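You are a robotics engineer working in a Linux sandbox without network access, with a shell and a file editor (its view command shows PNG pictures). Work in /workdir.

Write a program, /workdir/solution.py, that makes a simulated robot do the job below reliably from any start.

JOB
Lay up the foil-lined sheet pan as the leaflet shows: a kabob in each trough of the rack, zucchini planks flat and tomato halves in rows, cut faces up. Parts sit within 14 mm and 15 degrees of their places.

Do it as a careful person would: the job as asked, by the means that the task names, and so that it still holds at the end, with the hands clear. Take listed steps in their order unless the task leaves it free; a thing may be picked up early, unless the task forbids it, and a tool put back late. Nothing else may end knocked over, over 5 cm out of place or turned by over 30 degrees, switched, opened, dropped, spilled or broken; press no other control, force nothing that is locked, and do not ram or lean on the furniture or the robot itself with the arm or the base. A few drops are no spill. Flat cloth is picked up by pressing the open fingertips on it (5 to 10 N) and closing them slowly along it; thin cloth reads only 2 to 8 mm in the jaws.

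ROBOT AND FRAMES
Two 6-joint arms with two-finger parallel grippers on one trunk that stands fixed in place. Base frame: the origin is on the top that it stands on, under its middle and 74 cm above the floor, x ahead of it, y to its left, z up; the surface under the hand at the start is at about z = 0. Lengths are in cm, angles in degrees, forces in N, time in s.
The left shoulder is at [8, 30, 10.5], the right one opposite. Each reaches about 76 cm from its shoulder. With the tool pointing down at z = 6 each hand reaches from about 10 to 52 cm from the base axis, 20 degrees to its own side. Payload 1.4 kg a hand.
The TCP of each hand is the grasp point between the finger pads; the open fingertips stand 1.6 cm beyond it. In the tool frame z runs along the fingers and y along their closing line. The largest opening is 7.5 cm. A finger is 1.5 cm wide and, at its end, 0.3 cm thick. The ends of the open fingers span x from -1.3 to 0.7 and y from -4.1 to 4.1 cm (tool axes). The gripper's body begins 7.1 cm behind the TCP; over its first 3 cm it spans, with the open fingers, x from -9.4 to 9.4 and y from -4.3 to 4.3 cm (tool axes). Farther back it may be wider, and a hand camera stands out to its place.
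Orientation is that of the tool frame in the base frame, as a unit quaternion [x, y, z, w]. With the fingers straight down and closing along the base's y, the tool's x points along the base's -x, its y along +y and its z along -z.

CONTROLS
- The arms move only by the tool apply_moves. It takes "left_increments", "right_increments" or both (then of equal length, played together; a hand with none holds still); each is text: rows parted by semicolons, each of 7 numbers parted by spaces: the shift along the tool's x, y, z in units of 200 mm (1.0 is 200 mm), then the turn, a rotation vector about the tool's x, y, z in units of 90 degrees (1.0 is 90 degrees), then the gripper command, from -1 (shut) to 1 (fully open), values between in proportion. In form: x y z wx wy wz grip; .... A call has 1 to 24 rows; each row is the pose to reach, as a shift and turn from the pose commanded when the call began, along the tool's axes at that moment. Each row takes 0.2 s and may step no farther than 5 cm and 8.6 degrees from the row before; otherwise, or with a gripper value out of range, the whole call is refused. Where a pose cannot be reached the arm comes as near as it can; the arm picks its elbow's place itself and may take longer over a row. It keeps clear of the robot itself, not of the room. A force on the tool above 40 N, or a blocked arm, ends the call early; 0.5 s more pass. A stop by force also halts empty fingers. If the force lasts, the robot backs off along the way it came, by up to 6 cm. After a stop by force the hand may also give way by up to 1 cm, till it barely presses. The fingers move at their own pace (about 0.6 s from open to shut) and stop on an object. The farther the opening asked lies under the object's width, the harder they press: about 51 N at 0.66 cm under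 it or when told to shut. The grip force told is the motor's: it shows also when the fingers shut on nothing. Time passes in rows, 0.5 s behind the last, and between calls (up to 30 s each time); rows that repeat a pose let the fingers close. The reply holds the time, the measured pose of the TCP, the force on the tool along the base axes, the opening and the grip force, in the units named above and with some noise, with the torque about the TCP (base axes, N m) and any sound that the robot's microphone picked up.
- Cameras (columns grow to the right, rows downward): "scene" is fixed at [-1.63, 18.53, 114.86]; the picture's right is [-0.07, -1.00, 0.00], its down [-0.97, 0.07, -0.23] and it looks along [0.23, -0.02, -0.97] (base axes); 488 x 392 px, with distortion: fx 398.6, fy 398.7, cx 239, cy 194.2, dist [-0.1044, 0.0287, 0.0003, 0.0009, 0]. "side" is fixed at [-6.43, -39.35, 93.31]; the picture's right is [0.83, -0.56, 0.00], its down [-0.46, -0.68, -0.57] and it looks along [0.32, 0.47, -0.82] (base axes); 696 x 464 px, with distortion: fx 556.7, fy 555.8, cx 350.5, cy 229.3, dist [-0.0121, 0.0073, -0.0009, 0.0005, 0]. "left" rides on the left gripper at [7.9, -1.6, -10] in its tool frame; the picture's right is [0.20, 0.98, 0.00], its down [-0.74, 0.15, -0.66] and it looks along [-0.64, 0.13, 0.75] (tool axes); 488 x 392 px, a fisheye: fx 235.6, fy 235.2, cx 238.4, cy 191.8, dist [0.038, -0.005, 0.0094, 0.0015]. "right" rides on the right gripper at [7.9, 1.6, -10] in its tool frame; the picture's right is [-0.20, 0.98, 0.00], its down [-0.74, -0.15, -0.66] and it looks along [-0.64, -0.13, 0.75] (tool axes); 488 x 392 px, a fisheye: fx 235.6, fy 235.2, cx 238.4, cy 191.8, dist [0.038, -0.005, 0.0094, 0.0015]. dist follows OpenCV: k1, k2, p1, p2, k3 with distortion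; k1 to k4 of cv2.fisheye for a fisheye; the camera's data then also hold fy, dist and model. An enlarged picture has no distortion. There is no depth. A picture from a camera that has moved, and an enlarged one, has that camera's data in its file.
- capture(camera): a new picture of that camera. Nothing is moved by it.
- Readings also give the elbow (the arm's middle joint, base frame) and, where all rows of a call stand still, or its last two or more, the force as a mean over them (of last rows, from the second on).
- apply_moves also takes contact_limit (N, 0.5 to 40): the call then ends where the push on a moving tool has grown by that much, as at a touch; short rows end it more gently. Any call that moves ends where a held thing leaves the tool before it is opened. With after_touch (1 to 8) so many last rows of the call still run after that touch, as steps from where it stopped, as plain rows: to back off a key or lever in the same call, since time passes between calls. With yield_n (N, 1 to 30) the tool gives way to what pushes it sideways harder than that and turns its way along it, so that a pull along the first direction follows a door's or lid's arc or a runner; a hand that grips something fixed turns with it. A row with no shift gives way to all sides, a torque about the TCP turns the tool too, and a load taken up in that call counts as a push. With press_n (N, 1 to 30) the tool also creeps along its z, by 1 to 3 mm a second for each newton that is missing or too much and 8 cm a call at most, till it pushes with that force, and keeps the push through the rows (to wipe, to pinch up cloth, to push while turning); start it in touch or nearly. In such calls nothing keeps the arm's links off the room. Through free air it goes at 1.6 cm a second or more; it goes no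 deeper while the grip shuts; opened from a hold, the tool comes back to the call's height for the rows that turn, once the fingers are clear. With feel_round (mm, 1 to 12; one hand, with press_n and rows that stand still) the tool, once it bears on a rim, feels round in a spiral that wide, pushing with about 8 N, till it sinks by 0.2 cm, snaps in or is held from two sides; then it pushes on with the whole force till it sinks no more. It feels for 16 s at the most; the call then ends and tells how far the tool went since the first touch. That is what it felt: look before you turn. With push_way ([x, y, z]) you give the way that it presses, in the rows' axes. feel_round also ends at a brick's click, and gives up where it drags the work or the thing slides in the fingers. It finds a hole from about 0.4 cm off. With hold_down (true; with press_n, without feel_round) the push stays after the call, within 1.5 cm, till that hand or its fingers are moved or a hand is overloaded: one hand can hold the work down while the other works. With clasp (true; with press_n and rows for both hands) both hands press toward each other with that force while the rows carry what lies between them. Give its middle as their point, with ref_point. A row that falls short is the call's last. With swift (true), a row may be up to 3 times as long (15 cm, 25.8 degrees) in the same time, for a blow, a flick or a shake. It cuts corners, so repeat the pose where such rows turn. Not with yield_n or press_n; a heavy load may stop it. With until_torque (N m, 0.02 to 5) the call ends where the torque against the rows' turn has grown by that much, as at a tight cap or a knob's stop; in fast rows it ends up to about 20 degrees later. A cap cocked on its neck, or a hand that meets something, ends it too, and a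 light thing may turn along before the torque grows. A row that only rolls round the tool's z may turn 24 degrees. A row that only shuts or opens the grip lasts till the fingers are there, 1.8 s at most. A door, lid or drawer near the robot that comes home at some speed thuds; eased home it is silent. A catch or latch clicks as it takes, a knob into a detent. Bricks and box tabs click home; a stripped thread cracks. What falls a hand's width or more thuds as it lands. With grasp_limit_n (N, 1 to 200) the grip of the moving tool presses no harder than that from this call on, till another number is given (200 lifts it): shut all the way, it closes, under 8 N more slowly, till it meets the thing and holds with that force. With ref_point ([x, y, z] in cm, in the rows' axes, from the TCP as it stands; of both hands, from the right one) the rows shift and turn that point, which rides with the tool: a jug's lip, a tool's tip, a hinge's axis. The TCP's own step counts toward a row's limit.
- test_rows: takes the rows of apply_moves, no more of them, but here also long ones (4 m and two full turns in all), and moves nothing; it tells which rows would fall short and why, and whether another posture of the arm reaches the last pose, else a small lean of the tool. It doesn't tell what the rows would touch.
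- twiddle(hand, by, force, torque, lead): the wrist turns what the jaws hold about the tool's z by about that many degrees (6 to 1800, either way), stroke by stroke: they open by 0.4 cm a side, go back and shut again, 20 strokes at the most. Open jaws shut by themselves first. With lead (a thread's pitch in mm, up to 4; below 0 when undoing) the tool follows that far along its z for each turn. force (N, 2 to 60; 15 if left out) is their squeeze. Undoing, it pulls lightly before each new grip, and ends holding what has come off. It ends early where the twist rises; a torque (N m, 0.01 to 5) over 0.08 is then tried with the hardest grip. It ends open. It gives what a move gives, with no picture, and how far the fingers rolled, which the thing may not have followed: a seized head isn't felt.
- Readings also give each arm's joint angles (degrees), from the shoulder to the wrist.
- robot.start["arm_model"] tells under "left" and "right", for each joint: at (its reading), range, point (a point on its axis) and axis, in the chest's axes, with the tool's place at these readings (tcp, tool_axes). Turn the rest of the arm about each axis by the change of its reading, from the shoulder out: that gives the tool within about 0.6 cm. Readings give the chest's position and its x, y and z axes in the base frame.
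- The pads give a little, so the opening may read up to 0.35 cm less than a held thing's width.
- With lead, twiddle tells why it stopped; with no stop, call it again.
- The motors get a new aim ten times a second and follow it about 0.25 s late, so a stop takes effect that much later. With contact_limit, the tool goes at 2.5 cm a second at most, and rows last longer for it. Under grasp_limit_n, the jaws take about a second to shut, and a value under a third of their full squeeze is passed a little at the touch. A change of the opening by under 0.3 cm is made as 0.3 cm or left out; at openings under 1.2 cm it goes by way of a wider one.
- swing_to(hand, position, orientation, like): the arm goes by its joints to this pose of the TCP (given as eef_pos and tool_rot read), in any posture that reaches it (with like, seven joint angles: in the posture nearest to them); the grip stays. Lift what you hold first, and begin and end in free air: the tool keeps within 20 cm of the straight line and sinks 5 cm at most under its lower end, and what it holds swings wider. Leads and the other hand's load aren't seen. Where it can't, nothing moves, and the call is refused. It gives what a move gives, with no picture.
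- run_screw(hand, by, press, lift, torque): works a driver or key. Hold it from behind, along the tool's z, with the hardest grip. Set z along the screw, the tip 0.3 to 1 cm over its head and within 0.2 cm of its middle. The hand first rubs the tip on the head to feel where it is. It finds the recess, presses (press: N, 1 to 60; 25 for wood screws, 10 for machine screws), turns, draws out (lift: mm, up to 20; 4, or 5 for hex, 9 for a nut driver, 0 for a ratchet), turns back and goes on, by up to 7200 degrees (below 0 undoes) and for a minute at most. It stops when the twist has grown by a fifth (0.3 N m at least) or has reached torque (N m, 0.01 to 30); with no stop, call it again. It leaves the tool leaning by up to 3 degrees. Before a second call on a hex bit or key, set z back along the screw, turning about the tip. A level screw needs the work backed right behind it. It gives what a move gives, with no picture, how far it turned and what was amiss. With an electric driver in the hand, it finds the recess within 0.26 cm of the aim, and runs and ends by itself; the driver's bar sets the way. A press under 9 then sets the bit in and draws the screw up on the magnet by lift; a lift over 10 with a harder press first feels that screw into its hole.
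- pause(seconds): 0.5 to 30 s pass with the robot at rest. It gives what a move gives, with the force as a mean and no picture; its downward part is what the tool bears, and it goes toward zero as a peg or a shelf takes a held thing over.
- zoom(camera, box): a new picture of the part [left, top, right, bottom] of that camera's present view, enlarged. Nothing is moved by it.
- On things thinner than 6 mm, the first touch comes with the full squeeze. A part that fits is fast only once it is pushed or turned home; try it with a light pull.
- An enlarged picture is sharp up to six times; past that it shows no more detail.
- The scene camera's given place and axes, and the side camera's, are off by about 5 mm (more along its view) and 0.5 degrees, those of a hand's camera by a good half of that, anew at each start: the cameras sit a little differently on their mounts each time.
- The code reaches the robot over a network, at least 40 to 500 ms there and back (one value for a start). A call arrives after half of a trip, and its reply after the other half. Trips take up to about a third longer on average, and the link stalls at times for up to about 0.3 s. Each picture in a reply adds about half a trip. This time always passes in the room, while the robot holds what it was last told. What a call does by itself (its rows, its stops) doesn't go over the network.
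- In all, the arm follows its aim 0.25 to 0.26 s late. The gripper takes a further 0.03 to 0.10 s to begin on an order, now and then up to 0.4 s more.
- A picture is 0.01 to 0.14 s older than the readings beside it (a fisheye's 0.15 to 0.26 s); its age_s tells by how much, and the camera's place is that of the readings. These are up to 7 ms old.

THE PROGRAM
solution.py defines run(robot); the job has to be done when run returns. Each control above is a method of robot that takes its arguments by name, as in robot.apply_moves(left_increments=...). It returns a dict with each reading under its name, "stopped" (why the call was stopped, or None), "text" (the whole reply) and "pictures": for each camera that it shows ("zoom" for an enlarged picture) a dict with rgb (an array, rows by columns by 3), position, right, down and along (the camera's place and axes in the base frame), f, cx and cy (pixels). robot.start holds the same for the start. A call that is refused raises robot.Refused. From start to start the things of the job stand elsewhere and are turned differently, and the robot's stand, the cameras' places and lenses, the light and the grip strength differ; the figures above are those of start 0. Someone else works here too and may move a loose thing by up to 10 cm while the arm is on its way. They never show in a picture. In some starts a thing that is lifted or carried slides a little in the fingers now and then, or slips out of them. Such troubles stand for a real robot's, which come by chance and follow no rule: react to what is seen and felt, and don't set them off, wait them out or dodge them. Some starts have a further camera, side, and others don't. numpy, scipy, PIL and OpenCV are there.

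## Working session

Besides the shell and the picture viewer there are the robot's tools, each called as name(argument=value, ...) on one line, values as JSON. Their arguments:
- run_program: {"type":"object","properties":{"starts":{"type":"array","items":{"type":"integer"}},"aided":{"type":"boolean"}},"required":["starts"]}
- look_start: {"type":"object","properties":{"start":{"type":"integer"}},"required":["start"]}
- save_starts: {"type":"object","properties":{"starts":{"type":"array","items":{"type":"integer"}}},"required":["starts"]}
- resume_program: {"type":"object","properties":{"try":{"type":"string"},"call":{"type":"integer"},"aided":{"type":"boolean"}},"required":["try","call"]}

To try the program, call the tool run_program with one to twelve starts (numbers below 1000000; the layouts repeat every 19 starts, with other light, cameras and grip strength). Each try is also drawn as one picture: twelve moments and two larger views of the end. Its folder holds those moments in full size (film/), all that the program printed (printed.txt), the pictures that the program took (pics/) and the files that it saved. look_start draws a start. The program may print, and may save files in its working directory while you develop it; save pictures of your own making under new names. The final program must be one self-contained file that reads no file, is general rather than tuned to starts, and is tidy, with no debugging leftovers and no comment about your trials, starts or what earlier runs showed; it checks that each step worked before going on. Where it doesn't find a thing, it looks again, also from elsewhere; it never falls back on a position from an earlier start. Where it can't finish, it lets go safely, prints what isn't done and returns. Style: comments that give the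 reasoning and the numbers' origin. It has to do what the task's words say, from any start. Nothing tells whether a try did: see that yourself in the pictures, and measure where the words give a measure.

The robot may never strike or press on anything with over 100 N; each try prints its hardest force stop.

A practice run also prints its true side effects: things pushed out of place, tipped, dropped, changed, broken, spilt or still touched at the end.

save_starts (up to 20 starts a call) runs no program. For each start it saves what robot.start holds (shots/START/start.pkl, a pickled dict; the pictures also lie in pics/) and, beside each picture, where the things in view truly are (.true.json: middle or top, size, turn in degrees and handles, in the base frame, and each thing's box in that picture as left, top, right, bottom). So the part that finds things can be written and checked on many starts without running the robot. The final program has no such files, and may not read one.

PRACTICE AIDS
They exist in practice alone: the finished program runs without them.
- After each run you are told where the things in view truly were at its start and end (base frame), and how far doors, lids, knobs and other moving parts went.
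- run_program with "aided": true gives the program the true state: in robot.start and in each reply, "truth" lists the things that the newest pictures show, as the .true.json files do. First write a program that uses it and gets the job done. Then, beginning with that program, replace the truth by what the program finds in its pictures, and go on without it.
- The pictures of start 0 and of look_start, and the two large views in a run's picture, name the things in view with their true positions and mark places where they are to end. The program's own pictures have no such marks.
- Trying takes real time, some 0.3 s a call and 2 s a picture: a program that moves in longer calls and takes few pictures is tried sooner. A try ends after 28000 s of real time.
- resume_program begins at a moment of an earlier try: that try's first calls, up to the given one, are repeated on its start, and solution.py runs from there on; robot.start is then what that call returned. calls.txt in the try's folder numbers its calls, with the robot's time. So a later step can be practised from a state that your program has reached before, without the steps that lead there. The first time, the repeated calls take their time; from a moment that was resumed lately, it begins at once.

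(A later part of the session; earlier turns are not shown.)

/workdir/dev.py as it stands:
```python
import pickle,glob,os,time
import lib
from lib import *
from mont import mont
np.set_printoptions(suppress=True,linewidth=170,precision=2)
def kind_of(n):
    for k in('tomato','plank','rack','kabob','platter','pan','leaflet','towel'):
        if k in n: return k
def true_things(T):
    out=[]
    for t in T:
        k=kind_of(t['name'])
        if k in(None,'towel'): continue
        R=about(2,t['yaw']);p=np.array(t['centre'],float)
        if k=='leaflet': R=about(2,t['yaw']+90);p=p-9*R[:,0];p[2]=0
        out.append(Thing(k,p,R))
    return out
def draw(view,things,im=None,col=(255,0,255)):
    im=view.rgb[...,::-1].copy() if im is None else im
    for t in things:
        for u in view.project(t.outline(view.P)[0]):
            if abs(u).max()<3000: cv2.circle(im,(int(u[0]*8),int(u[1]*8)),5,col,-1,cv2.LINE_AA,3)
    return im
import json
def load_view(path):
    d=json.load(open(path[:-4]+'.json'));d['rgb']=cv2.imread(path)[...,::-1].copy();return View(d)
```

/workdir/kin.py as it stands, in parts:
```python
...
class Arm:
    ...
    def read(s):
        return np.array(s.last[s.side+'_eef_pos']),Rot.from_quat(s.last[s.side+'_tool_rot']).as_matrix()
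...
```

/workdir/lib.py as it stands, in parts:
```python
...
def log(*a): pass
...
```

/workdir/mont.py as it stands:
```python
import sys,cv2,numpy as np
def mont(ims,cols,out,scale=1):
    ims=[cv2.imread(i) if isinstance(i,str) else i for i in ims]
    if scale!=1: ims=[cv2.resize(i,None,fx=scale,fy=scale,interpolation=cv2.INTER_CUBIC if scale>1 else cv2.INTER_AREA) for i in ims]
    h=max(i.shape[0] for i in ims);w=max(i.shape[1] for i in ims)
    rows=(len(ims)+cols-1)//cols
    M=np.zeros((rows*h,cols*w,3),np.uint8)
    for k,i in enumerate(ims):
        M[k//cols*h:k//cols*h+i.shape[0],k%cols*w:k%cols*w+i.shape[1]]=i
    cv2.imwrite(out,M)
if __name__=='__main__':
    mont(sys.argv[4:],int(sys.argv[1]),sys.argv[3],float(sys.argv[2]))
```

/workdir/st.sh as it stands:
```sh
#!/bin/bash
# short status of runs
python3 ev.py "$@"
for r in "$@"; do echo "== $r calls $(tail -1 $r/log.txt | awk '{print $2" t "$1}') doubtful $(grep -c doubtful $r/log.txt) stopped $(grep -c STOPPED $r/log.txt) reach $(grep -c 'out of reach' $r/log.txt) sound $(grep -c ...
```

run_program(starts=[57,58,59,60,61,62], aided=true)

```text
start 57: the program ran to its end; ended at 739 s after 412 calls; force stops 0; side effects: none; picture: runs/046_start57/film.png
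truly, at the start (base frame, cm): foil-lined sheet pan middle [25.8, 19.0, 1.2], turned 1.0 degrees; kabob rack middle [16.2, 51.0, 1.8], turned -18.0 degrees; shaped beef kabob middle [35.1, 54.4, 1.9], turned -154.0 degrees; zucchini plank middle [17.4, -9.9, 1.3], turned -81.0 degrees; shaped beef kabob middle [51.0, 64.3, 1.5], turned -27.0 degrees; zucchini plank middle [23.9, -8.5, 1.3], turned -88.0 degrees; shaped beef kabob middle [48.6, 43.6, 1.8], turned 17.0 degrees; zucchini plank middle [30.6, -8.7, 1.3], turned -83.0 degrees; shaped beef kabob middle [33.2, 45.3, 1.9], turned 152.0 degrees; zucchini plank middle [37.1, -7.3, 1.3], turned -90.0 degrees; tomato half middle [18.7, -19.8, 1.6], turned 52.0 degrees; tomato half middle [53.8, -11.7, 1.2], turned -72.0 degrees; tomato half middle [34.1, -20.8, 1.6], turned -160.0 degrees; leaflet middle [56.2, 17.5, 13.3], turned -90.0 degrees; checked tea towel middle [25.6, -44.0, 1.8], its own corners [[22.6, -36.0, 0.1], [16.8, -41.8, 1.8], [32.5, -54.5, 0.1], [39.5, -39.7, 0.1]], 33% lying open; vegetable platter middle [27.7, -13.3, 0.6], turned -85.0 degrees
truly, at the end (base frame, cm): foil-lined sheet pan middle [25.8, 19.0, 1.2], turned 1.0 degrees; kabob rack middle [25.6, 27.5, 1.7], turned 90.0 degrees; shaped beef kabob middle [28.0, 27.4, 2.9], turned -90.0 degrees; zucchini plank middle [23.4, 15.4, 1.3], turned -89.0 degrees; shaped beef kabob middle [18.4, 27.4, 2.8], turned 90.0 degrees; zucchini plank middle [33.3, 15.3, 1.3], turned -90.0 degrees; shaped beef kabob middle [23.2, 27.3, 2.9], turned 90.0 degrees; zucchini plank middle [28.5, 15.3, 1.3], turned -89.0 degrees; shaped beef kabob middle [32.8, 27.5, 2.8], turned -90.0 degrees; zucchini plank middle [18.8, 15.4, 1.3], turned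 -89.0 degrees; tomato half middle [26.0, 7.3, 1.6], turned 101.0 degrees; tomato half middle [53.8, -11.7, 1.2], turned -72.0 degrees; tomato half middle [32.5, 7.3, 1.6], turned 79.0 degrees; checked tea towel middle [25.6, -44.0, 1.8], its own corners [[22.6, -36.0, 0.1], [16.8, -41.8, 1.8], [32.5, -54.5, 0.1], [39.5, -39.7, 0.1]], 33% lying open; meat platter middle [29.4, 49.5, 0.6], turned -90.0 degrees
Not in place: 1 x tomato

start 58: the program ran to its end; ended at 633 s after 432 calls; force stops 0; side effects: none; picture: runs/046_start58/film.png
truly, at the start (base frame, cm): foil-lined sheet pan middle [33.9, 7.5, 1.2], turned -3.0 degrees; kabob rack middle [26.8, 38.0, 1.7], turned 3.0 degrees; shaped beef kabob middle [39.3, 42.5, 1.9], turned -177.0 degrees; zucchini plank middle [24.5, -19.2, 1.3], turned -86.0 degrees; shaped beef kabob middle [32.7, 53.8, 1.6], turned -177.0 degrees; zucchini plank middle [31.1, -18.4, 1.3], turned -93.0 degrees; shaped beef kabob middle [59.2, 43.8, 1.5], turned -25.0 degrees; zucchini plank middle [37.7, -19.2, 1.3], turned -88.0 degrees; shaped beef kabob middle [40.9, 30.7, 1.9], turned 1.0 degrees; zucchini plank middle [44.3, -18.4, 1.3], turned -95.0 degrees; tomato half middle [25.9, -29.5, 1.6], turned -90.0 degrees; tomato half middle [34.0, -31.1, 1.6], turned -57.0 degrees; tomato half middle [58.1, -23.7, 1.2], turned -121.0 degrees; vegetable platter middle [34.4, -23.5, 0.6], turned -90.0 degrees; meat platter middle [33.6, 38.4, 0.6], turned -87.0 degrees; checked tea towel middle [30.6, -54.0, 1.8], its own corners [[27.6, -46.0, 0.1], [21.8, -51.8, 1.8], [37.5, -64.5, 0.1], [44.5, -49.7, 0.1]], 33% lying open
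truly, at the end (base frame, cm): foil-lined sheet pan middle [33.9, 7.5, 1.2], turned -3.0 degrees; kabob rack middle [34.5, 15.6, 1.7], turned -93.0 degrees; shaped beef kabob middle [36.9, 15.6, 2.9], turned -93.0 degrees; zucchini plank middle [31.4, 3.8, 1.3], turned -92.0 degrees; shaped beef kabob middle [32.1, 15.6, 2.8], turned 87.0 degrees; zucchini plank middle [36.5, 3.8, 1.3], turned -92.0 degrees; shaped beef kabob middle [27.3, 16.0, 2.9], turned -93.0 degrees; zucchini plank middle [41.2, 3.3, 1.3], turned -92.0 degrees; shaped beef kabob middle [41.6, 15.3, 2.9], turned 87.0 degrees; zucchini plank middle [26.5, 4.0, 1.3], turned -92.0 degrees; tomato half middle [33.4, -4.4, 1.6], turned -90.0 degrees; tomato half middle [39.9, -4.9, 1.6], turned -103.0 degrees; tomato half middle [27.2, -3.9, 1.6], turned -108.0 degrees; checked tea towel middle [30.6, -54.0, 1.8], its own corners [[27.6, -46.0, 0.1], [21.8, -51.8, 1.8], [37.5, -64.5, 0.1], [44.5, -49.7, 0.1]], 33% lying open; meat platter middle [33.6, 38.4, 0.6], turned -87.0 degrees
The pan is laid up as the leaflet shows.

start 59: the program ran to its end; ended at 830 s after 497 calls; force stops 0; side effects: none; picture: runs/046_start59/film.png
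truly, at the start (base frame, cm): foil-lined sheet pan middle [35.3, 8.7, 1.2], turned -6.0 degrees; kabob rack middle [24.4, 39.6, 1.8], turned -22.0 degrees; shaped beef kabob middle [40.6, 59.0, 1.5], turned 118.0 degrees; zucchini plank middle [19.4, -15.9, 0.9], turned 38.0 degrees; shaped beef kabob middle [68.8, 40.6, 1.5], turned -89.0 degrees; zucchini plank middle [31.5, -14.0, 1.3], turned 2.0 degrees; shaped beef kabob middle [47.3, 42.7, 1.9], turned 124.0 degrees; zucchini plank middle [41.7, -17.7, 1.3], turned -89.0 degrees; shaped beef kabob middle [60.0, 34.3, 1.5], turned -22.0 degrees; zucchini plank middle [48.3, -17.0, 1.3], turned -96.0 degrees; tomato half middle [29.7, -27.9, 1.6], turned -91.0 degrees; tomato half middle [66.3, -26.8, 1.2], turned -56.0 degrees; tomato half middle [51.9, -39.1, 1.2], turned -70.0 degrees; vegetable platter middle [38.3, -21.9, 0.6], turned -91.0 degrees; meat platter middle [39.4, 39.5, 0.6], turned -90.0 degrees; checked tea towel middle [35.6, -54.0, 1.8], its own corners [[32.6, -46.0, 0.1], [26.8, -51.8, 1.8], [42.5, -64.5, 0.1], [49.5, -49.7, 0.1]], 33% lying open
truly, at the end (base frame, cm): foil-lined sheet pan middle [33.6, 10.1, 1.2], turned -6.0 degrees; kabob rack middle [34.4, 18.6, 1.7], turned 84.0 degrees; shaped beef kabob middle [36.8, 18.4, 2.8], turned -96.0 degrees; zucchini plank middle [35.9, 6.0, 1.3], turned -96.0 degrees; shaped beef kabob middle [27.3, 19.5, 2.8], turned 84.0 degrees; zucchini plank middle [26.1, 7.1, 1.3], turned 85.0 degrees; shaped beef kabob middle [41.6, 17.7, 2.8], turned 84.0 degrees; zucchini plank middle [40.8, 5.5, 1.3], turned -95.0 degrees; shaped beef kabob middle [32.0, 18.8, 2.8], turned -96.0 degrees; zucchini plank middle [30.8, 6.5, 1.3], turned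 -95.0 degrees; tomato half middle [39.1, -2.5, 1.6], turned -6.0 degrees; tomato half middle [26.7, -0.7, 1.6], turned -32.0 degrees; tomato half middle [32.4, -1.8, 1.6], turned -104.0 degrees; checked tea towel middle [35.6, -54.0, 1.8], its own corners [[32.6, -46.0, 0.1], [26.8, -51.8, 1.8], [42.5, -64.5, 0.1], [49.5, -49.7, 0.1]], 33% lying open
The rack needs another try: the force on the tool changed by as much as was asked.
The kabob needs another try: the held thing left the tool.
The pan is laid up as the leaflet shows.

start 60: the program ran to its end; ended at 703 s after 469 calls; force stops 0; side effects: none; picture: runs/046_start60/film.png
truly, at the start (base frame, cm): foil-lined sheet pan middle [39.1, -3.2, 1.2], turned -1.0 degrees; kabob rack middle [29.7, 29.7, 1.7], turned -3.0 degrees; shaped beef kabob middle [41.2, 48.5, 1.5], turned 115.0 degrees; zucchini plank middle [11.2, -7.9, 0.9], turned -73.0 degrees; shaped beef kabob middle [43.5, 31.7, 1.9], turned -5.0 degrees; zucchini plank middle [33.9, -27.7, 1.3], turned -147.0 degrees; shaped beef kabob middle [43.8, 26.3, 1.9], turned -1.0 degrees; zucchini plank middle [42.7, -29.2, 1.3], turned -88.0 degrees; shaped beef kabob middle [42.9, 20.9, 1.9], turned -5.0 degrees; zucchini plank middle [49.3, -28.4, 1.3], turned -95.0 degrees; tomato half middle [30.9, -39.5, 1.6], turned -90.0 degrees; tomato half middle [30.3, -47.0, 1.3], turned -118.0 degrees; tomato half middle [59.1, -30.4, 1.2], turned -170.0 degrees; vegetable platter middle [39.4, -33.5, 0.6], turned -90.0 degrees; meat platter middle [36.5, 29.4, 0.6], turned -93.0 degrees; leaflet middle [66.4, -4.8, 13.3], turned -91.0 degrees
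truly, at the end (base frame, cm): foil-lined sheet pan middle [39.1, -3.2, 1.2], turned -1.0 degrees; kabob rack middle [39.2, 4.8, 1.7], turned -91.0 degrees; shaped beef kabob middle [31.9, 4.8, 2.9], turned -91.0 degrees; zucchini plank middle [31.9, -6.6, 1.3], turned -91.0 degrees; shaped beef kabob middle [36.8, 4.8, 2.8], turned -91.0 degrees; zucchini plank middle [36.6, -7.0, 1.3], turned -90.0 degrees; shaped beef kabob middle [46.4, 4.7, 2.9], turned -91.0 degrees; zucchini plank middle [46.6, -7.1, 1.3], turned -91.0 degrees; shaped beef kabob middle [41.7, 4.7, 2.9], turned -91.0 degrees; zucchini plank middle [41.6, -7.2, 1.3], turned -91.0 degrees; tomato half middle [45.4, -15.4, 1.6], turned -42.0 degrees; tomato half middle [38.8, -15.4, 1.6], turned -104.0 degrees; tomato half middle [32.5, -14.9, 1.6], turned 82.0 degrees
The plank needs another try: the held thing left the tool.
The pan is laid up as the leaflet shows.

start 61: the program ran to its end; ended at 736 s after 424 calls; force stops 0; side effects: none; picture: runs/046_start61/film.png
truly, at the start (base frame, cm): foil-lined sheet pan middle [37.1, 3.2, 1.2], turned 3.0 degrees; kabob rack middle [32.6, 34.5, 1.7], turned 0.0 degrees; shaped beef kabob middle [46.9, 42.6, 1.9], turned 2.0 degrees; zucchini plank middle [18.5, -8.9, 0.9], turned 103.0 degrees; shaped beef kabob middle [47.1, 33.6, 1.9], turned -171.0 degrees; zucchini plank middle [36.1, -23.4, 1.3], turned -93.0 degrees; shaped beef kabob middle [54.3, 54.2, 1.5], turned 12.0 degrees; zucchini plank middle [42.7, -24.2, 1.3], turned -88.0 degrees; shaped beef kabob middle [46.3, 26.4, 1.9], turned -2.0 degrees; zucchini plank middle [49.3, -23.4, 1.3], turned -95.0 degrees; tomato half middle [30.9, -34.5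, 1.6], turned -90.0 degrees; tomato half middle [43.1, -47.1, 1.2], turned -43.0 degrees; tomato half middle [28.4, -20.2, 1.6], turned 117.0 degrees; vegetable platter middle [39.4, -28.5, 0.6], turned -90.0 degrees; meat platter middle [39.4, 34.5, 0.6], turned -90.0 degrees; checked tea towel middle [35.6, -59.0, 1.8], its own corners [[32.6, -51.0, 0.1], [26.8, -56.8, 1.8], [42.5, -69.5, 0.1], [49.5, -54.7, 0.1]], 33% lying open
truly, at the end (base frame, cm): foil-lined sheet pan middle [37.1, 3.2, 1.2], turned 3.0 degrees; kabob rack middle [36.4, 11.5, 1.7], turned -87.0 degrees; shaped beef kabob middle [34.0, 11.2, 2.9], turned -87.0 degrees; zucchini plank middle [39.8, -0.4, 1.3], turned 94.0 degrees; shaped beef kabob middle [38.8, 11.5, 2.9], turned 93.0 degrees; zucchini plank middle [35.0, -0.6, 1.3], turned -86.0 degrees; shaped beef kabob middle [29.3, 11.0, 2.9], turned -87.0 degrees; zucchini plank middle [44.8, -0.1, 1.3], turned -86.0 degrees; shaped beef kabob middle [43.7, 11.8, 2.9], turned -87.0 degrees; zucchini plank middle [30.0, -0.9, 1.3], turned -86.0 degrees; tomato half middle [38.0, -8.5, 1.6], turned -78.0 degrees; tomato half middle [31.6, -8.9, 1.6], turned -7.0 degrees; tomato half middle [44.4, -8.3, 1.6], turned 105.0 degrees; checked tea towel middle [35.6, -59.0, 1.8], its own corners [[32.6, -51.0, 0.1], [26.8, -56.8, 1.8], [42.5, -69.5, 0.1], [49.5, -54.7, 0.1]], 33% lying open
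The pan is laid up as the leaflet shows.

start 62: the program ran to its end; ended at 779 s after 463 calls; force stops 0; side effects: none; picture: runs/046_start62/film.png
truly, at the start (base frame, cm): foil-lined sheet pan middle [38.6, -2.9, 1.2], turned 1.0 degrees; kabob rack middle [26.0, 34.9, 1.8], turned 144.0 degrees; shaped beef kabob middle [43.5, 47.0, 1.5], turned 124.0 degrees; zucchini plank middle [13.3, -4.8, 0.9], turned -83.0 degrees; shaped beef kabob middle [61.8, 32.9, 1.5], turned 70.0 degrees; zucchini plank middle [16.2, -28.3, 0.9], turned -115.0 degrees; shaped beef kabob middle [46.9, 26.8, 1.9], turned 2.0 degrees; zucchini plank middle [42.7, -29.2, 1.3], turned -88.0 degrees; shaped beef kabob middle [46.3, 21.4, 1.9], turned -2.0 degrees; zucchini plank middle [49.3, -28.4, 1.3], turned -95.0 degrees; tomato half middle [32.8, -39.5, 1.6], turned -94.0 degrees; tomato half middle [42.0, -52.8, 1.2], turned -136.0 degrees; tomato half middle [65.5, -31.0, 1.2], turned -125.0 degrees; meat platter middle [39.4, 29.5, 0.6], turned -90.0 degrees; vegetable platter middle [39.4, -33.5, 0.6], turned -90.0 degrees; checked tea towel middle [35.6, -64.0, 1.8], its own corners [[32.6, -56.0, 0.1], [26.8, -61.8, 1.8], [42.5, -74.5, 0.1], [49.5, -59.7, 0.1]], 33% lying open
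truly, at the end (base frame, cm): foil-lined sheet pan middle [38.6, -2.9, 1.2], turned 1.0 degrees; kabob rack middle [38.5, 5.5, 1.7], turned 91.0 degrees; shaped beef kabob middle [36.1, 5.5, 2.9], turned -89.0 degrees; zucchini plank middle [36.3, -6.6, 1.3], turned -89.0 degrees; shaped beef kabob middle [31.3, 5.2, 2.9], turned 91.0 degrees; zucchini plank middle [31.4, -6.8, 1.3], turned -89.0 degrees; shaped beef kabob middle [45.7, 5.6, 2.9], turned -89.0 degrees; zucchini plank middle [41.1, -6.4, 1.3], turned -88.0 degrees; shaped beef kabob middle [40.9, 5.5, 2.9], turned -89.0 degrees; zucchini plank middle [46.2, -6.3, 1.3], turned -88.0 degrees; tomato half middle [45.6, -14.5, 1.6], turned 2.0 degrees; tomato half middle [38.9, -14.7, 1.6], turned -100.0 degrees; tomato half middle [32.4, -14.9, 1.6], turned -75.0 degrees
The pan is laid up as the leaflet shows.
```

```bash
cd /workdir && ./st.sh runs/046_* | grep -v "^=="; tail -12 runs/046_start57/log.txt | cut -c1-330; grep MOVE runs/046_start57/log.txt | tail -3 | cut -c1-200; echo; sed -n 1,45p runs/046_start59/log.txt | sed -E 's/survey.*(pan\([^)]*\)).*(rac\([^)]*\)).*/survey \1 \2/' | cut -c1-170; grep -h "pan check" runs/046*/log.txt | sed -E 's/.*check //; s/array|[][(),]//g' | awk '{if(NF==0)print "none"; else printf "%.1f\n", sqrt($1*$1+$2*$2)}' | sort | uniq -c | tr '\n' ';'
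```

```text
046_start57 r1 0.05 (-0.1 +0.0) 1° k4 0.17 (-0.1 -0.1) 1° p4 0.34 (+0.1 -0.0) 1° t3 28.49 (+7.0 -6.4) 0° | moves 11 search 1 tilted [1, 1, 1]
046_start58 r1 0.42 (+0.2 -0.4) 0° k4 0.53 (+0.1 -0.4) 0° p4 0.42 (+0.2 -0.1) 1° t3 0.45 (+0.2 -0.1) 0° | moves 12 search 0 tilted [122, 90, 1, 5]
046_start59 r1 0.10 (-0.1 +0.0) 0° k4 0.21 (-0.1 +0.0) 0° p4 0.52 (+0.2 -0.2) 1° t3 0.89 (+0.4 +0.1) 0° | moves 14 search 0 tilted [1, 29]
046_start60 r1 0.50 (-0.0 -0.5) 0° k4 0.65 (-0.0 -0.5) 0° p4 0.43 (+0.1 -0.1) 1° t3 0.36 (+0.0 -0.2) 0° | moves 13 search 0 tilted [5, 2, 7]
046_start61 r1 0.32 (-0.3 -0.2) 0° k4 0.46 (-0.2 -0.3) 0° p4 0.37 (+0.1 -0.1) 1° t3 0.41 (+0.3 +0.1) 0° | moves 12 search 0 tilted [4, 2, 1, 4]
046_start62 r1 0.11 (+0.0 -0.1) 0° k4 0.27 (+0.0 -0.1) 0° p4 0.41 (+0.1 +0.0) 1° t3 0.30 (+0.2 +0.0) 0° | moves 13 search 0 tilted [1, 1, 3, 3]
Not in place: 1 x tomato
The rack needs another try: the force on the tool changed by as much as was asked.
The kabob needs another try: the held thing left the tool.
The plank needs another try: the held thing left the tool.
 664 374   seen tomato [ 0.27 -0.19  1.  ] m [ 0.08 -0.05  0.01  0.08  1.15  0.01] support 0.68
 664 374   locate right m [-0.09 -0.02  0.16 -0.69  0.12  0.19] score 88.3 sd 0.2
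 668 376   at [-0.07 -0.17 -0.02] F [0.6, 0.8, -0.3]
 671 378   at [-0.   -0.01 -0.02] F [0.5, -1.6, -0.3]
 672 379 opened 5.18
 684 390 rack [25.   28.18  1.7 ] 90.63 match 2.73 truth [([25.6, 27.5, 1.7], 90.0)]
 684 390 survey kab(17.8 28.2 89) kab(27.5 28.2 90) kab(22.6 28.2 89) kab(32.2 28.3 89) lea(46.2 18.0 0) pan(25.3 19.8 0) pla(32.8 16.1 90) pla(28.0 16.0 91) pla(22.8 16.1 90) pla(18.2 16.0 91) pla(26.7 -12.3 95) pla(28.3 50.8 90) rac(25.0 28.2 90) tom(32.1 7.9 0) tom(25.4 7.9 0)
 684 390 SEARCH tomato
 699 398 survey kab(17.8 28.2 89) kab(27.5 28.2 90) kab(22.6 28.2 89) kab(32.2 28.3 89) lea(46.2 18.0 0) pan(25.3 19.8 0) pla(32.8 16.1 90) pla(28.0 16.0 91) pla(22.8 16.1 90) pla(18.2 16.0 91) pla(26.7 -12.3 95) pla(28.3 50.8 90) rac(25.0 28.2 90) tom(32.1 7.9 0) tom(25.4 7.9 0)
 710 406 survey kab(17.8 28.2 89) kab(27.5 28.2 90) kab(22.6 28.2 89) kab(32.2 28.3 89) lea(46.2 18.0 0) pan(25.3 19.8 0) pla(32.8 16.1 90) pla(28.0 16.0 91) pla(22.8 16.1 90) pla(18.2 16.0 91) pla(26.7 -12.3 95) pla(28.3 50.8 90) rac(25.0 28.2 90) tom(32.1 7.9 0) tom(25.4 7.9 0)
 726 410   locate left m [-0.03  0.09 -0.02 -0.44 -0.09  0.14] score 81.28 sd 0.19
 726 410 survey kab(17.8 28.2 89) kab(27.5 28.2 90) kab(22.6 28.2 89) kab(32.2 28.3 89) lea(46.2 18.0 0) pan(25.3 19.8 0) pla(32.8 16.1 90) pla(28.0 16.0 91) pla(22.8 16.1 90) pla(18.2 16.0 91) pla(26.7 -12.3 95) pla(28.3 50.8 90) rac(25.0 28.2 90) tom(32.1 7.9 0) tom(25.4 7.9 0) tom(30.5 -45.2 0 q0.50)
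 516 294 MOVE plank [36.68 -6.67  1.35] 90.57 -> [17.98 16.04  1.3 ] right [10.    0.    0.    0.    0.75] lean 0.0 skew 0 4.9 0.75 0.73
 574 327 MOVE tomato [ 33.82 -20.38   1.55] 0.15 -> [31.98  8.09  1.55] right [0.  0.  0.  0.  1.2] lean 0.0 skew 0 6.6 0.0 0.0
 632 359 MOVE tomato [ 18.33 -19.42   1.55] 0.06 -> [25.48  8.    1.55] right [0.  0.  0.  0.  1.2] lean 0.0 skew 0 6.6 0.0 0.0

  11  10 rack [23.67 40.27  1.97] 157.74 match 1.73 truth [([24.4, 39.6, 1.8], -22.0)]
  11  10 survey pan(34.5 9.2 -5) rac(23.7 40.3 157)
  22  12   locate left m [ 0.67 -0.96 -0.34  2.65  2.44 -1.34] score 53.29 sd 1.2
  26  14   locate left m [ 0.46 -0.07  0.22  0.95  0.84  0.53] score 99.98 sd 0.37
  31  16   locate left m [ 0.   -0.05  0.11 -0.21 -0.45 -0.18] score 42.88 sd 0.33
  36  18   locate left m [-0.34  0.02  0.35 -0.05 -0.11  0.02] score 35.92 sd 0.3
  52  23   locate right m [ 0.77 -0.26  0.02 -0.08  1.08 -0.86] score 91.29 sd 1.16
  56  25   locate right m [-0.11 -0.62 -0.02 -0.06  0.1  -0.2 ] score 94.29 sd 0.36
  59  27   locate right m [-0.12  0.22  0.39  0.59  0.19 -0.37] score 83.85 sd 0.28
  64  29   locate right m [ 0.17  0.03  0.15  0.41 -0.06  0.24] score 113.33 sd 0.28
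  71  38 rack [23.68 40.26  1.97] 157.71 match 1.98 truth [([24.4, 39.6, 1.8], -22.0)]
  71  38 survey pan(34.6 9.2 -5) rac(23.7 40.3 157)
  71  39 MOVE rack [23.68 40.26  1.97] 157.71 -> [35.41 17.63  1.7 ] left [ 0.    0.    0.   -2.36  1.  ] lean 0.0 skew 0 4.26 0.0 0.0
  83  43   locate left m [-0.24 -0.28 -0.06 -0.12  0.41 -0.25] score 60.1 sd 0.27
  83  43   seen rack [23.66 40.23  2.  ] m [-0.02 -0.03  0.03  2.17  1.87 -0.02] support 0.75
  86  45   at [-0.1  -0.08  0.03] F [0.6, 1.6, 0.5]
  87  46   at [-0.05  0.02 -0.07] F [0.2, -0.5, 1.1]
  90  48 shut 3.33 28.1
  92  50   seen rack [0.09 1.86 0.57] m [ 0.04 -0.04 -0.03 -0.02  0.64 -0.21] support 0.84
 101  53   pan check [array([-0.1, -1.7, -0. ])]
 101  54   seen rack [-0.    1.84  0.73] m [-0.07 -0.03  0.13  0.84 -0.42  0.47] support 0.61
 101  54   locate left m [ 0.2  -0.08  0.01 -0.31 -0.11  0.02] score 43.74 sd 0.25
 105  56   STOPPED stopped in row 3 (left hand): the force on the tool changed by as much as was asked; the commanded pose now lies on the row's line, as far along as the
 115  59   seen rack [0.04 1.87 1.08] m [-0.06  0.01  0.42  2.32 -4.52 -0.18] support 0.74
 115  59   locate left m [-0.05 -0.01 -0.12  0.19  0.46 -0.03] score 18.36 sd 0.22
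 118  61   at [-0.09 -0.09 -0.01] F [0.2, 0.5, -1.1]
 121  64   at [-0.04  0.03 -0.  ] F [-0.5, -0.5, -1.3]
 122  65 opened 4.03
 132  76 rack [23.75 40.39  1.97] 157.58 match 2.05 truth [([24.4, 39.7, 1.8], -22.0)]
 132  76 survey pan(32.9 10.6 -6) rac(23.7 40.4 157)
 132  77 MOVE rack [23.75 40.39  1.97] 157.58 -> [33.8  19.04  1.7 ] left [0.   0.   0.   2.36 0.7 ] lean 0.0 skew 0 4.26 0.63 0.45
 144  81   locate left m [-0.02  0.05  0.03 -0.25  0.05 -0.15] score 52.34 sd 0.21
 144  81   seen rack [23.67 40.41  2.02] m [-0.08  0.02  0.06  2.18  1.99  0.07] support 0.7
 147  83   at [-0.02  0.13  0.13] F [-0.4, 0.4, -0.2]
 149  85   at [ 0.04  0.03 -0.07] F [0.1, -0.2, -0.1]
 152  87 shut 3.33 28.7
 154  89   seen rack [ 0.08 -2.86  0.94] m [ 0.04 -0.04 -0.01  0.05  0.82 -0.25] support 0.8
 163  92   seen rack [-0.03 -2.82  0.96] m [-0.1   0.03  0.02  0.   -0.34 -0.26] support 0.63
 163  92   locate left m [-0.09 -0.    0.05 -0.27  0.07 -0.01] score 29.36 sd 0.22
 166  94   at [0.06 0.05 0.06] F [0.4, 1.1, -1.0]
 167  95   at [-0.01  0.01  0.04] F [0.5, 0.5, 1.3]
 169  96 opened 4.03
 177 106 rack [33.6  19.15  1.7 ] 83.23 match 2.35 truth [([34.4, 18.6, 1.7], 84.0)]
 177 106 survey pan(32.9 10.6 -6) rac(33.6 19.2 83)
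 177 107 MOVE kabob [46.64 43.3   1.95] 123.04 -> [40.63 18.32  2.9 ] left [0.  0.  0.  0.  0.9] lean 0.0 skew 0 5.1 0.0 0.0
     45 0.0;     24 0.1;      1 0.2;      1 1.7;
```

```bash
cd /workdir && python3 - <<'E'
import pickle
T=pickle.load(open('runs/046_start59/truth.pkl','rb'))
last=None
for n in sorted(T):
    for t in T[n]:
        if 'sheet pan' in t['name'] and n<80 and t['centre']!=last: last=t['centre'];print(n,t['centre'],t['yaw'])
E
ls runs/046_start57/*survey.jpg | tail -5; ls runs/046_start59/pics | sed -n 28,36p; grep -c . runs/046_start57/log.txt; grep survey runs/046_start57/log.txt | sed -E 's/survey.*rac\([^)]*\)//' | cut -c1-120
```

```text
1 [35.3, 8.7, 1.2] -6.0
52 [35.2, 7.3, 1.2] -4.0
55 [35.2, 6.6, 1.2] -3.0
56 [35.2, 6.5, 1.2] -3.0
57 [33.6, 10.1, 1.2] -6.0
runs/046_start57/358_survey.jpg
runs/046_start57/390_survey.jpg
runs/046_start57/398_survey.jpg
runs/046_start57/406_survey.jpg
runs/046_start57/410_survey.jpg
021_left.png
023_left.json
023_left.png
030_right.json
030_right.png
033_right.json
033_right.png
035_right.json
035_right.png
183
  13  11  tom(33.8 -20.4 0) tom(18.3 -19.4 0)
  77  39  tom(33.8 -20.4 0) tom(18.3 -19.4 0)
 126  70  tom(33.8 -20.4 0) tom(18.3 -19.4 0)
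 180 102  tom(33.8 -20.4 0) tom(18.3 -19.4 0)
 227 132  tom(33.8 -20.4 0) tom(18.3 -19.4 0)
 275 162  tom(33.8 -20.4 0) tom(18.3 -19.4 0)
 347 199  tom(33.8 -20.4 0) tom(18.3 -19.4 0)
 405 231  tom(33.8 -20.4 0) tom(18.3 -19.4 0)
 461 262  tom(33.8 -20.4 0) tom(18.3 -19.4 0)
 516 293  tom(33.8 -20.4 0) tom(18.3 -19.4 0)
 574 326  tom(33.8 -20.4 0) tom(18.3 -19.4 0)
 632 358  tom(32.1 7.9 0) tom(18.3 -19.4 0)
 684 390  tom(32.1 7.9 0) tom(25.4 7.9 0)
 699 398  tom(32.1 7.9 0) tom(25.4 7.9 0)
 710 406  tom(32.1 7.9 0) tom(25.4 7.9 0)
 726 410  tom(32.1 7.9 0) tom(25.4 7.9 0) tom(30.5 -45.2 0 q0.50)
```

View /workdir/runs/046_start57/390_survey.jpg

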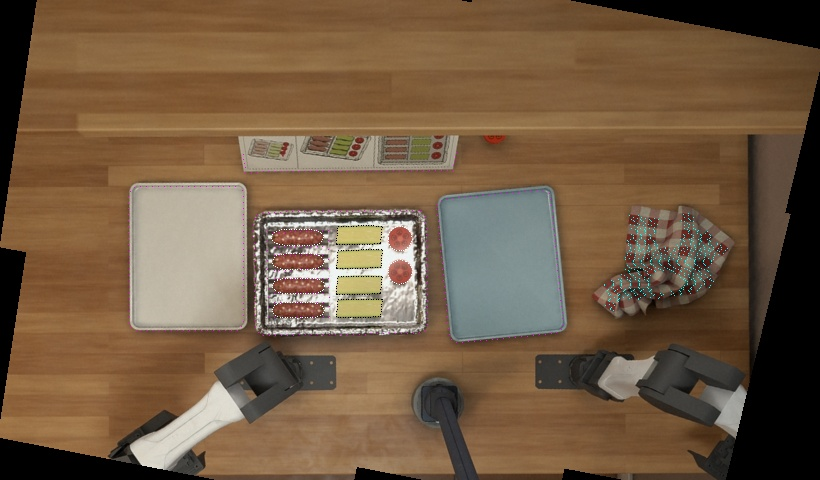

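```bash
cd /workdir && python3 - <<'E'
import pickle
T=pickle.load(open('runs/046_start59/truth.pkl','rb'))
for n in sorted(T):
    if 47<n<66: print(n,[(t['name'][-5:],t['centre'],t['yaw']) for t in T[n] if 'rack' in t['name'] or 'pan' in t['name'] or 'meat' in t['name']])
E
sed -n 50,60p runs/046_start59/calls.txt | cut -c1-150; cd runs/046_start59; ls *.jpg | head -20 | tr '\n' ' '; python3 ../../mont.py 2 1.3 ../../v/m.png 050_seen.jpg 054_loc.jpg 059_loc.jpg $(ls pics/*zoom.png | sed -n 15p)
```

```text
48 [('t pan', [35.3, 8.7, 1.2], -6.0), (' rack', [24.3, 39.5, 1.8], -22.0), ('atter', [39.4, 39.5, 0.6], -90.0)]
49 [('t pan', [35.3, 8.7, 1.2], -6.0), (' rack', [24.4, 39.6, 5.3], -22.0), ('atter', [39.4, 39.5, 0.6], -90.0)]
50 [('t pan', [35.3, 8.7, 1.2], -6.0), (' rack', [24.4, 39.6, 5.3], -22.0), ('atter', [39.4, 39.5, 0.6], -90.0)]
51 [('t pan', [35.3, 8.7, 1.2], -6.0), (' rack', [33.5, 29.5, 4.5], 45.0), ('atter', [39.4, 39.5, 0.6], -90.0)]
52 [('t pan', [35.2, 7.3, 1.2], -4.0), (' rack', [35.8, 18.1, 4.2], 83.0), ('atter', [39.4, 39.5, 0.6], -90.0)]
53 [('t pan', [35.2, 7.3, 1.2], -4.0), (' rack', [35.8, 18.1, 4.2], 83.0), ('atter', [39.4, 39.5, 0.6], -90.0)]
54 [('t pan', [35.2, 7.3, 1.2], -4.0), (' rack', [35.8, 18.1, 4.2], 83.0), ('atter', [39.4, 39.5, 0.6], -90.0)]
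55 [('t pan', [35.2, 6.6, 1.2], -3.0), (' rack', [36.0, 17.4, 4.1], 84.0), ('atter', [39.4, 39.5, 0.6], -90.0)]
56 [('t pan', [35.2, 6.5, 1.2], -3.0), (' rack', [36.0, 17.4, 3.0], 85.0), ('atter', [39.4, 39.5, 0.6], -90.0)]
57 [('t pan', [33.6, 10.1, 1.2], -6.0), (' rack', [30.9, 33.8, 5.0], 25.0), ('atter', [39.4, 39.5, 0.6], -90.0)]
58 [('t pan', [33.6, 10.1, 1.2], -6.0), (' rack', [24.7, 40.0, 4.9], -22.0), ('atter', [39.4, 39.5, 0.6], -90.0)]
59 [('t pan', [33.6, 10.1, 1.2], -6.0), (' rack', [24.7, 40.0, 4.9], -22.0), ('atter', [39.4, 39.5, 0.6], -90.0)]
60 [('t pan', [33.6, 10.1, 1.2], -6.0), (' rack', [24.6, 39.6, 5.0], -23.0), ('atter', [39.4, 39.5, 0.6], -90.0)]
61 [('t pan', [33.6, 10.1, 1.2], -6.0), (' rack', [24.4, 39.6, 2.6], -22.0), ('atter', [39.4, 39.5, 0.6], -90.0)]
62 [('t pan', [33.6, 10.1, 1.2], -6.0), (' rack', [24.4, 39.8, 2.1], -22.0), ('atter', [39.4, 39.5, 0.6], -90.0)]
63 [('t pan', [33.6, 10.1, 1.2], -6.0), (' rack', [24.4, 39.7, 2.0], -22.0), ('atter', [39.4, 39.5, 0.6], -90.0)]
64 [('t pan', [33.6, 10.1, 1.2], -6.0), (' rack', [24.4, 39.7, 2.0], -22.0), ('atter', [39.4, 39.5, 0.6], -90.0)]
65 [('t pan', [33.6, 10.1, 1.2], -6.0), (' rack', [24.4, 39.7, 1.8], -22.0), ('atter', [39.4, 39.5, 0.6], -90.0)]
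50 92.4 s capture
51 98.1 s apply_moves
52 101.8 s apply_moves
53 102.0 s zoom
54 102.5 s capture
55 103.8 s apply_moves
56 105.3 s apply_moves
57 110.9 s apply_moves
58 115.0 s apply_moves
59 115.1 s capture
60 116.5 s apply_moves
010_survey.jpg 012_loc.jpg 014_loc.jpg 016_loc.jpg 018_loc.jpg 023_loc.jpg 025_loc.jpg 027_loc.jpg 029_loc.jpg 038_survey.jpg 043_loc.jpg 043_seen.jpg 050_seen.jpg 054_loc.jpg 054_seen.jpg 059_loc.jpg 059_seen.jpg 076_survey.jpg 081_loc.jpg 081_seen.jpg 
```

View /workdir/v/m.png

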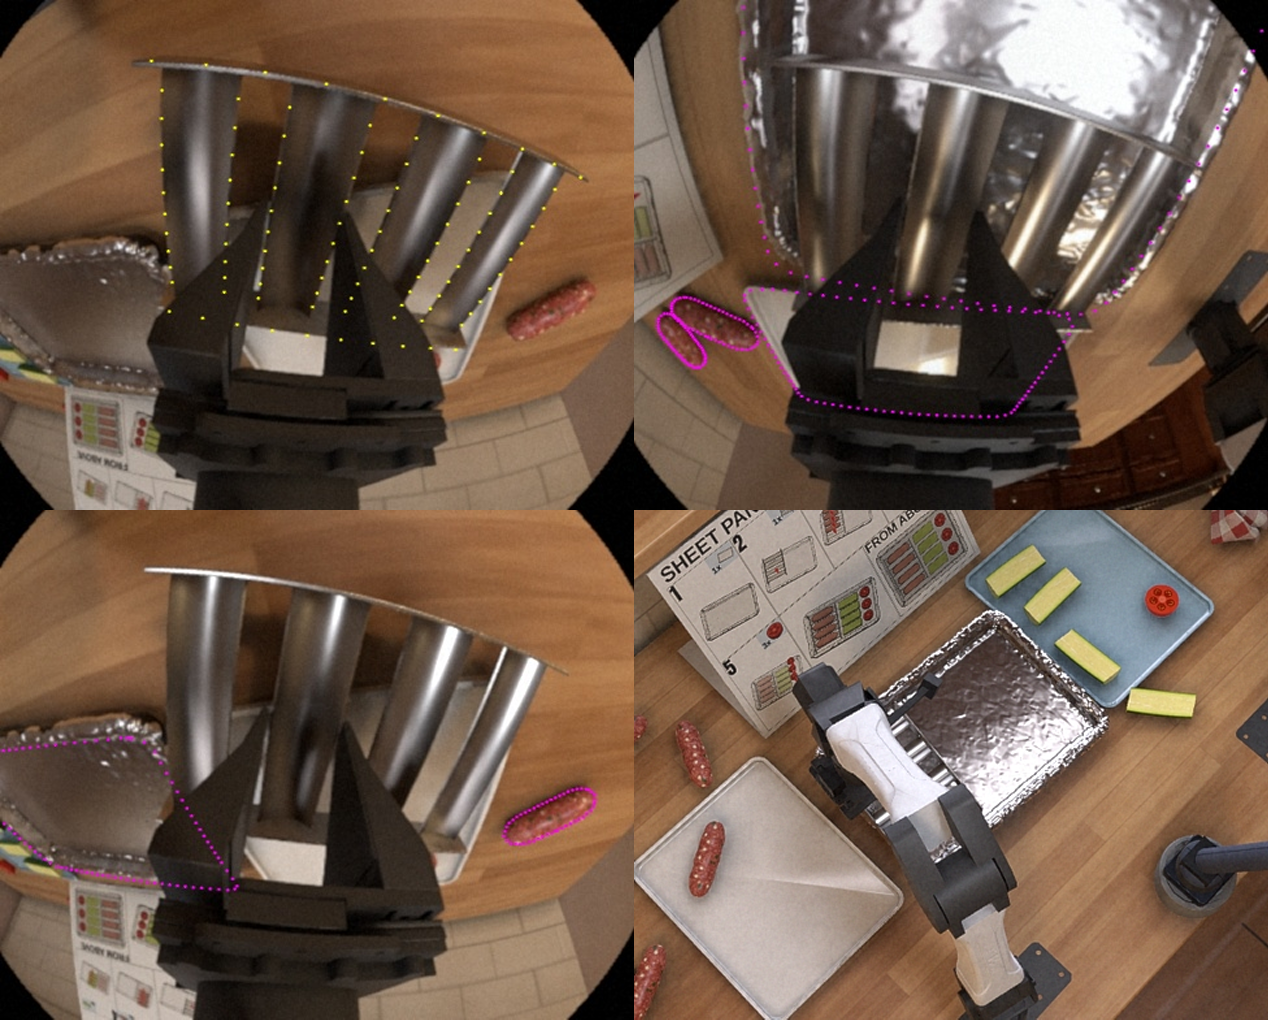

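```bash
cd /workdir && cat > m4.py <<'E'
# true height of the carried thing at each call between lift and descent, per move
import pickle,sys,re,numpy as np
from dev import kind_of
for run in sys.argv[1:]:
    T=pickle.load(open(run+'/truth.pkl','rb'));L=open(run+'/log.txt').read().split('\n');out=[]
    for i,l in enumerate(L):
        if ' MOVE ' in l:
            kind=l.split()[3];goal=float(re.findall(r'-> \[([^\]]*)\]',l)[0].split()[2])
            seen=[];
            for m in L[i+1:]:
                if ' MOVE ' in m or 'survey' in m: break
                if ' seen ' in m: seen.append(int(m.split()[1]))
            if len(seen)<3: continue
            def z(n):
                zs=[t['centre'][2] for t in T.get(n,[]) if kind_of(t['name'])==kind]
                return max(zs) if zs else np.nan
            out.append('%s%+.1f/%+.1f'%(kind[0],z(seen[2])-goal-(3.8 if kind=='kabob' else 3.65),z(seen[2]+1)-goal-(3.3 if kind=='kabob' else 3.15)))
    print(run[5:],' '.join(out))
E
python3 m4.py runs/046_* runs/045_* runs/036_start1[2358] runs/035_*
```

```text
046_start57 r+0.4/+0.4 k+0.2/+0.3 k+0.4/+0.1 k+0.7/+0.5 k+0.2/+0.3 p+0.1/+0.3 p+0.1/+0.3 p+0.4/+0.5 p+0.1/+0.1 t+0.3/-0.1 t+0.3/+0.3
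046_start58 r+0.1/+0.1 k+0.1/+0.2 k+0.5/+0.2 k+0.0/+0.3 k+0.3/+0.1 p-0.2/+0.1 p+0.1/+0.1 p+0.4/+0.1 p-0.1/+0.1 t+0.2/+0.5 t+0.2/+0.1 t+0.2/+0.1
046_start59 r-1.1/-0.8 r+0.1/-0.3 k+0.1/+0.5 k+0.0/+0.2 k+0.1/+0.3 k+0.2/-0.2 p-0.0/+0.1 p-0.2/+0.4 p-0.0/+0.4 p-0.0/-0.0 t+0.0/+0.0 t+0.1/+0.4 t-0.2/-0.2
046_start60 r-0.1/+0.1 k-0.2/+0.6 k+0.2/+0.5 k+0.2/+0.3 k+0.1/+0.4 p+0.1/+0.1 p+0.1/+0.1 p+0.1/+0.4 p+0.1/+0.1 t+0.3/+0.4 t-0.3/-0.2 t-0.1/+0.2
046_start61 r+0.2/+0.1 k-0.1/+0.5 k+0.2/+0.4 k+0.4/+0.3 k+0.1/+0.1 p+0.1/+0.3 p+0.1/-0.0 p+0.1/+0.1 p+0.1/+0.1 t+0.3/+0.2 t+0.2/+0.4 t-0.2/+0.1
046_start62 r-0.3/-0.4 k+0.0/+0.3 k+0.5/+0.4 k+0.2/+0.2 k+0.4/+0.4 p+0.3/+0.1 p+0.1/+0.3 p+0.1/+0.1 p+0.2/+0.2 p+0.1/+0.1 t-0.1/+0.1 t+0.1/+0.4 t+0.5/+0.3
045_start13 r-0.1/+0.1 k+0.1/+0.5 k+0.4/+0.0 k+0.2/+0.0 k+0.2/+0.1 p+0.1/-0.0 p+0.3/+0.5 p-0.0/+0.4 p+0.1/+0.3 t+0.0/+0.2 t+0.2/+0.0 t+0.1/+0.3
045_start17 r-0.3/-0.3 k-0.1/+0.5 k-0.3/+0.2 k+0.2/+0.1 k-0.2/+0.0 p-0.4/+0.1 p+0.1/-0.0 p+0.1/+0.4 p-0.4/-0.0 t+0.0/+0.1 t+0.2/+0.1 t+0.2/+0.0
036_start12 r-0.1/+0.1 k+0.1/+0.2 k+0.3/+0.1 k+0.3/+0.2 k+0.2/+0.3 p+0.1/+0.4 p-0.1/-0.2 p+0.4/+0.3 p+0.1/+0.3 p+0.1/+0.3 t+0.4/-0.3 t+0.0/+0.3 t+0.5/+0.1
036_start13 r+0.1/+0.1 k+0.0/+0.5 k+0.4/+0.0 k+0.3/+0.1 k+0.4/+0.1 p+0.1/-0.2 p+0.4/+0.4 p+0.3/+0.4 p+0.1/+0.4 t-0.1/+0.1 t+0.5/+0.4 t+0.1/+0.4
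036_start15 r-0.6/-0.4 k-0.3/+0.2 k+0.1/+0.2 k+0.2/+0.1 k+0.1/+0.2 p-0.4/-0.1 p-0.1/-0.0 p+0.1/+0.3 p-0.2/-0.1 t+0.4/+0.3 t+0.4/+0.1 t+0.1/+0.2
036_start18 r+0.4/+0.4 k+0.3/+0.5 k+0.4/+0.2 k+0.4/+0.2 k+0.3/+0.0 p+0.1/+0.3 p+0.3/+0.5 p+0.3/+0.4 p-0.2/-0.0 t+0.3/-0.2 t+0.3/+0.0 t+0.1/-0.2
035_start1 r+0.1/+0.1 k+0.1/+0.5 k+0.3/+0.1 k+0.5/+0.4 k+0.2/+0.3 p+0.3/+0.3 p+0.6/+0.1 p+0.1/+0.4 p+0.1/+0.1 t+0.3/+0.3 t+0.1/+0.2 t+0.1/-0.1
035_start10 r-0.6/-0.1 k-0.2/+0.1 k-0.2/+0.0 k+0.2/+0.4 k+0.0/+0.3 p+0.5/+0.1 p+0.1/+0.1 p+0.5/+0.5 p+0.3/+0.1 t+0.1/+0.4 t+0.2/+0.3 t+0.0/+0.2
035_start11 r-0.1/-0.1 k+0.0/+0.3 k+0.2/+0.3 k+0.5/+0.2 k+0.4/+0.3 p+0.1/+0.1 p-0.0/+0.1 p+0.1/+0.3 p-0.4/+0.1 t+0.3/+0.2 t+0.2/+0.4 t-0.1/+0.1
035_start4 r-0.1/-0.1 k+0.2/+0.5 k+0.3/+0.2 k+0.2/+0.2 k+0.4/+0.3 p+0.1/+0.1 p+0.5/-0.1 p-0.1/+0.4 p+0.3/+0.4 t+0.1/+0.4 t+0.2/+0.0 t+0.0/+0.2
035_start6 r-0.4/-0.1 k+0.0/+0.2 k+0.3/+0.0 k+0.1/+0.0 k+0.2/+0.2 p+0.1/+0.4 p+0.3/+0.3 p-0.2/-0.0 p-0.0/+0.4 t+0.2/+0.4 t+0.6/+0.4 t-0.2/+0.2
035_start9 r-0.1/-0.1 k-0.2/+0.3 k-0.1/+0.1 k+0.2/+0.2 k+0.4/+0.2 p+0.1/+0.1 p+0.3/+0.1 p-0.0/+0.1 p-0.1/+0.3 t+0.5/+0.3 t-0.1/-0.1 t+0.0/+0.1
```

```bash
cd /workdir && cat runs/046_*/log.txt runs/045_*/log.txt runs/036_start1[23568]/log.txt runs/035_*/log.txt | grep -oE "[a-z]{3}\([^)]* q0\.[0-9]+\)" | sed -E 's/\(.* q/ /; s/.\)$//' | sort | uniq -c | tr '\n' ';'; cat runs/046_*/log.txt runs/045_*/log.txt runs/036_start1[23568]/log.txt runs/035_*/log.txt | grep -c survey; grep -lE "q0\.[34]" runs/04[56]_*/log.txt runs/036_start1[23568]/log.txt runs/035_*/log.txt; cat runs/04[56]_*/log.txt runs/035_*/log.txt | grep " seen " | awk '{printf "%s %.1f\n",$4,$NF}' | sort | uniq -c | tr '\n' ';'
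```

```text
      6 kab 0.4;      9 kab 0.5;      3 kab 0.6;     27 pla 0.5;      1 pla 0.6;     12 tom 0.4;     36 tom 0.5;      1 tom 0.6;281
runs/045_start17/log.txt
runs/046_start57/log.txt
runs/046_start61/log.txt
runs/036_start16/log.txt
runs/036_start18/log.txt
runs/035_start10/log.txt
      2 kabob 0.4;     24 kabob 0.6;     83 kabob 0.7;     65 kabob 0.8;      2 plank 0.0;      2 plank 0.5;     11 plank 0.6;     30 plank 0.7;     55 plank 0.8;     75 plank 0.9;      2 rack 0.6;     10 rack 0.7;     26 rack 0.8;      8 rack 0.9;     10 tomato 0.5;     13 tomato 0.6;     15 tomato 0.7;     27 tomato 0.8;     58 tomato 0.9;
```

```bash
cd /workdir && for r in runs/04[56]_* runs/036_start1[23568] runs/035_*; do x=$(grep -oE "[a-z]{3}\([^)]* q0\.[0-9]+\)" $r/log.txt | sed -E 's/\(([-0-9]+)\.[0-9] ([-0-9]+)\.[0-9] [-0-9]+ q/ \1,\2 /; s/\)//' | awk '{k=$1" "$2; n[k]++; if(!(k in m)||$3<m[k])m[k]=$3} END{for(k in n) printf "%s x%d %s; ",k,n[k],m[k]}'); [ -n "$x" ] && echo "${r:5} $x"; done
```

```text
045_start13 pla 41,13 x3 0.54; pla 31,12 x1 0.59; 
045_start17 pla 23,-49 x11 0.56; tom 27,-16 x2 0.46; tom 34,-16 x3 0.49; 
046_start57 kab 50,65 x6 0.45; tom 30,-45 x1 0.50; 
046_start59 tom 38,-2 x3 0.51; 
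046_start60 tom 39,-15 x2 0.50; 
046_start61 pla 39,-0 x6 0.55; kab 42,11 x4 0.59; tom 37,-8 x1 0.48; tom 44,-8 x3 0.52; tom 37,-9 x1 0.47; kab 43,11 x1 0.58; kab 28,10 x6 0.59; kab 33,10 x1 0.60; pla 34,-0 x1 0.58; 
036_start12 tom 41,3 x1 0.53; tom 42,3 x2 0.53; tom 48,3 x4 0.55; 
036_start13 pla 41,13 x6 0.51; 
036_start16 tom 44,-4 x4 0.49; tom 38,-4 x3 0.55; 
036_start18 tom 31,6 x2 0.51; tom 38,5 x3 0.43; 
035_start1 tom 40,-5 x3 0.58; tom 33,-4 x2 0.59; 
035_start10 tom 35,-12 x1 0.55; tom 34,-12 x1 0.55; tom 41,-12 x3 0.49; 
035_start11 tom 29,-3 x2 0.54; tom 23,-4 x1 0.60; tom 36,-3 x1 0.59; 
```

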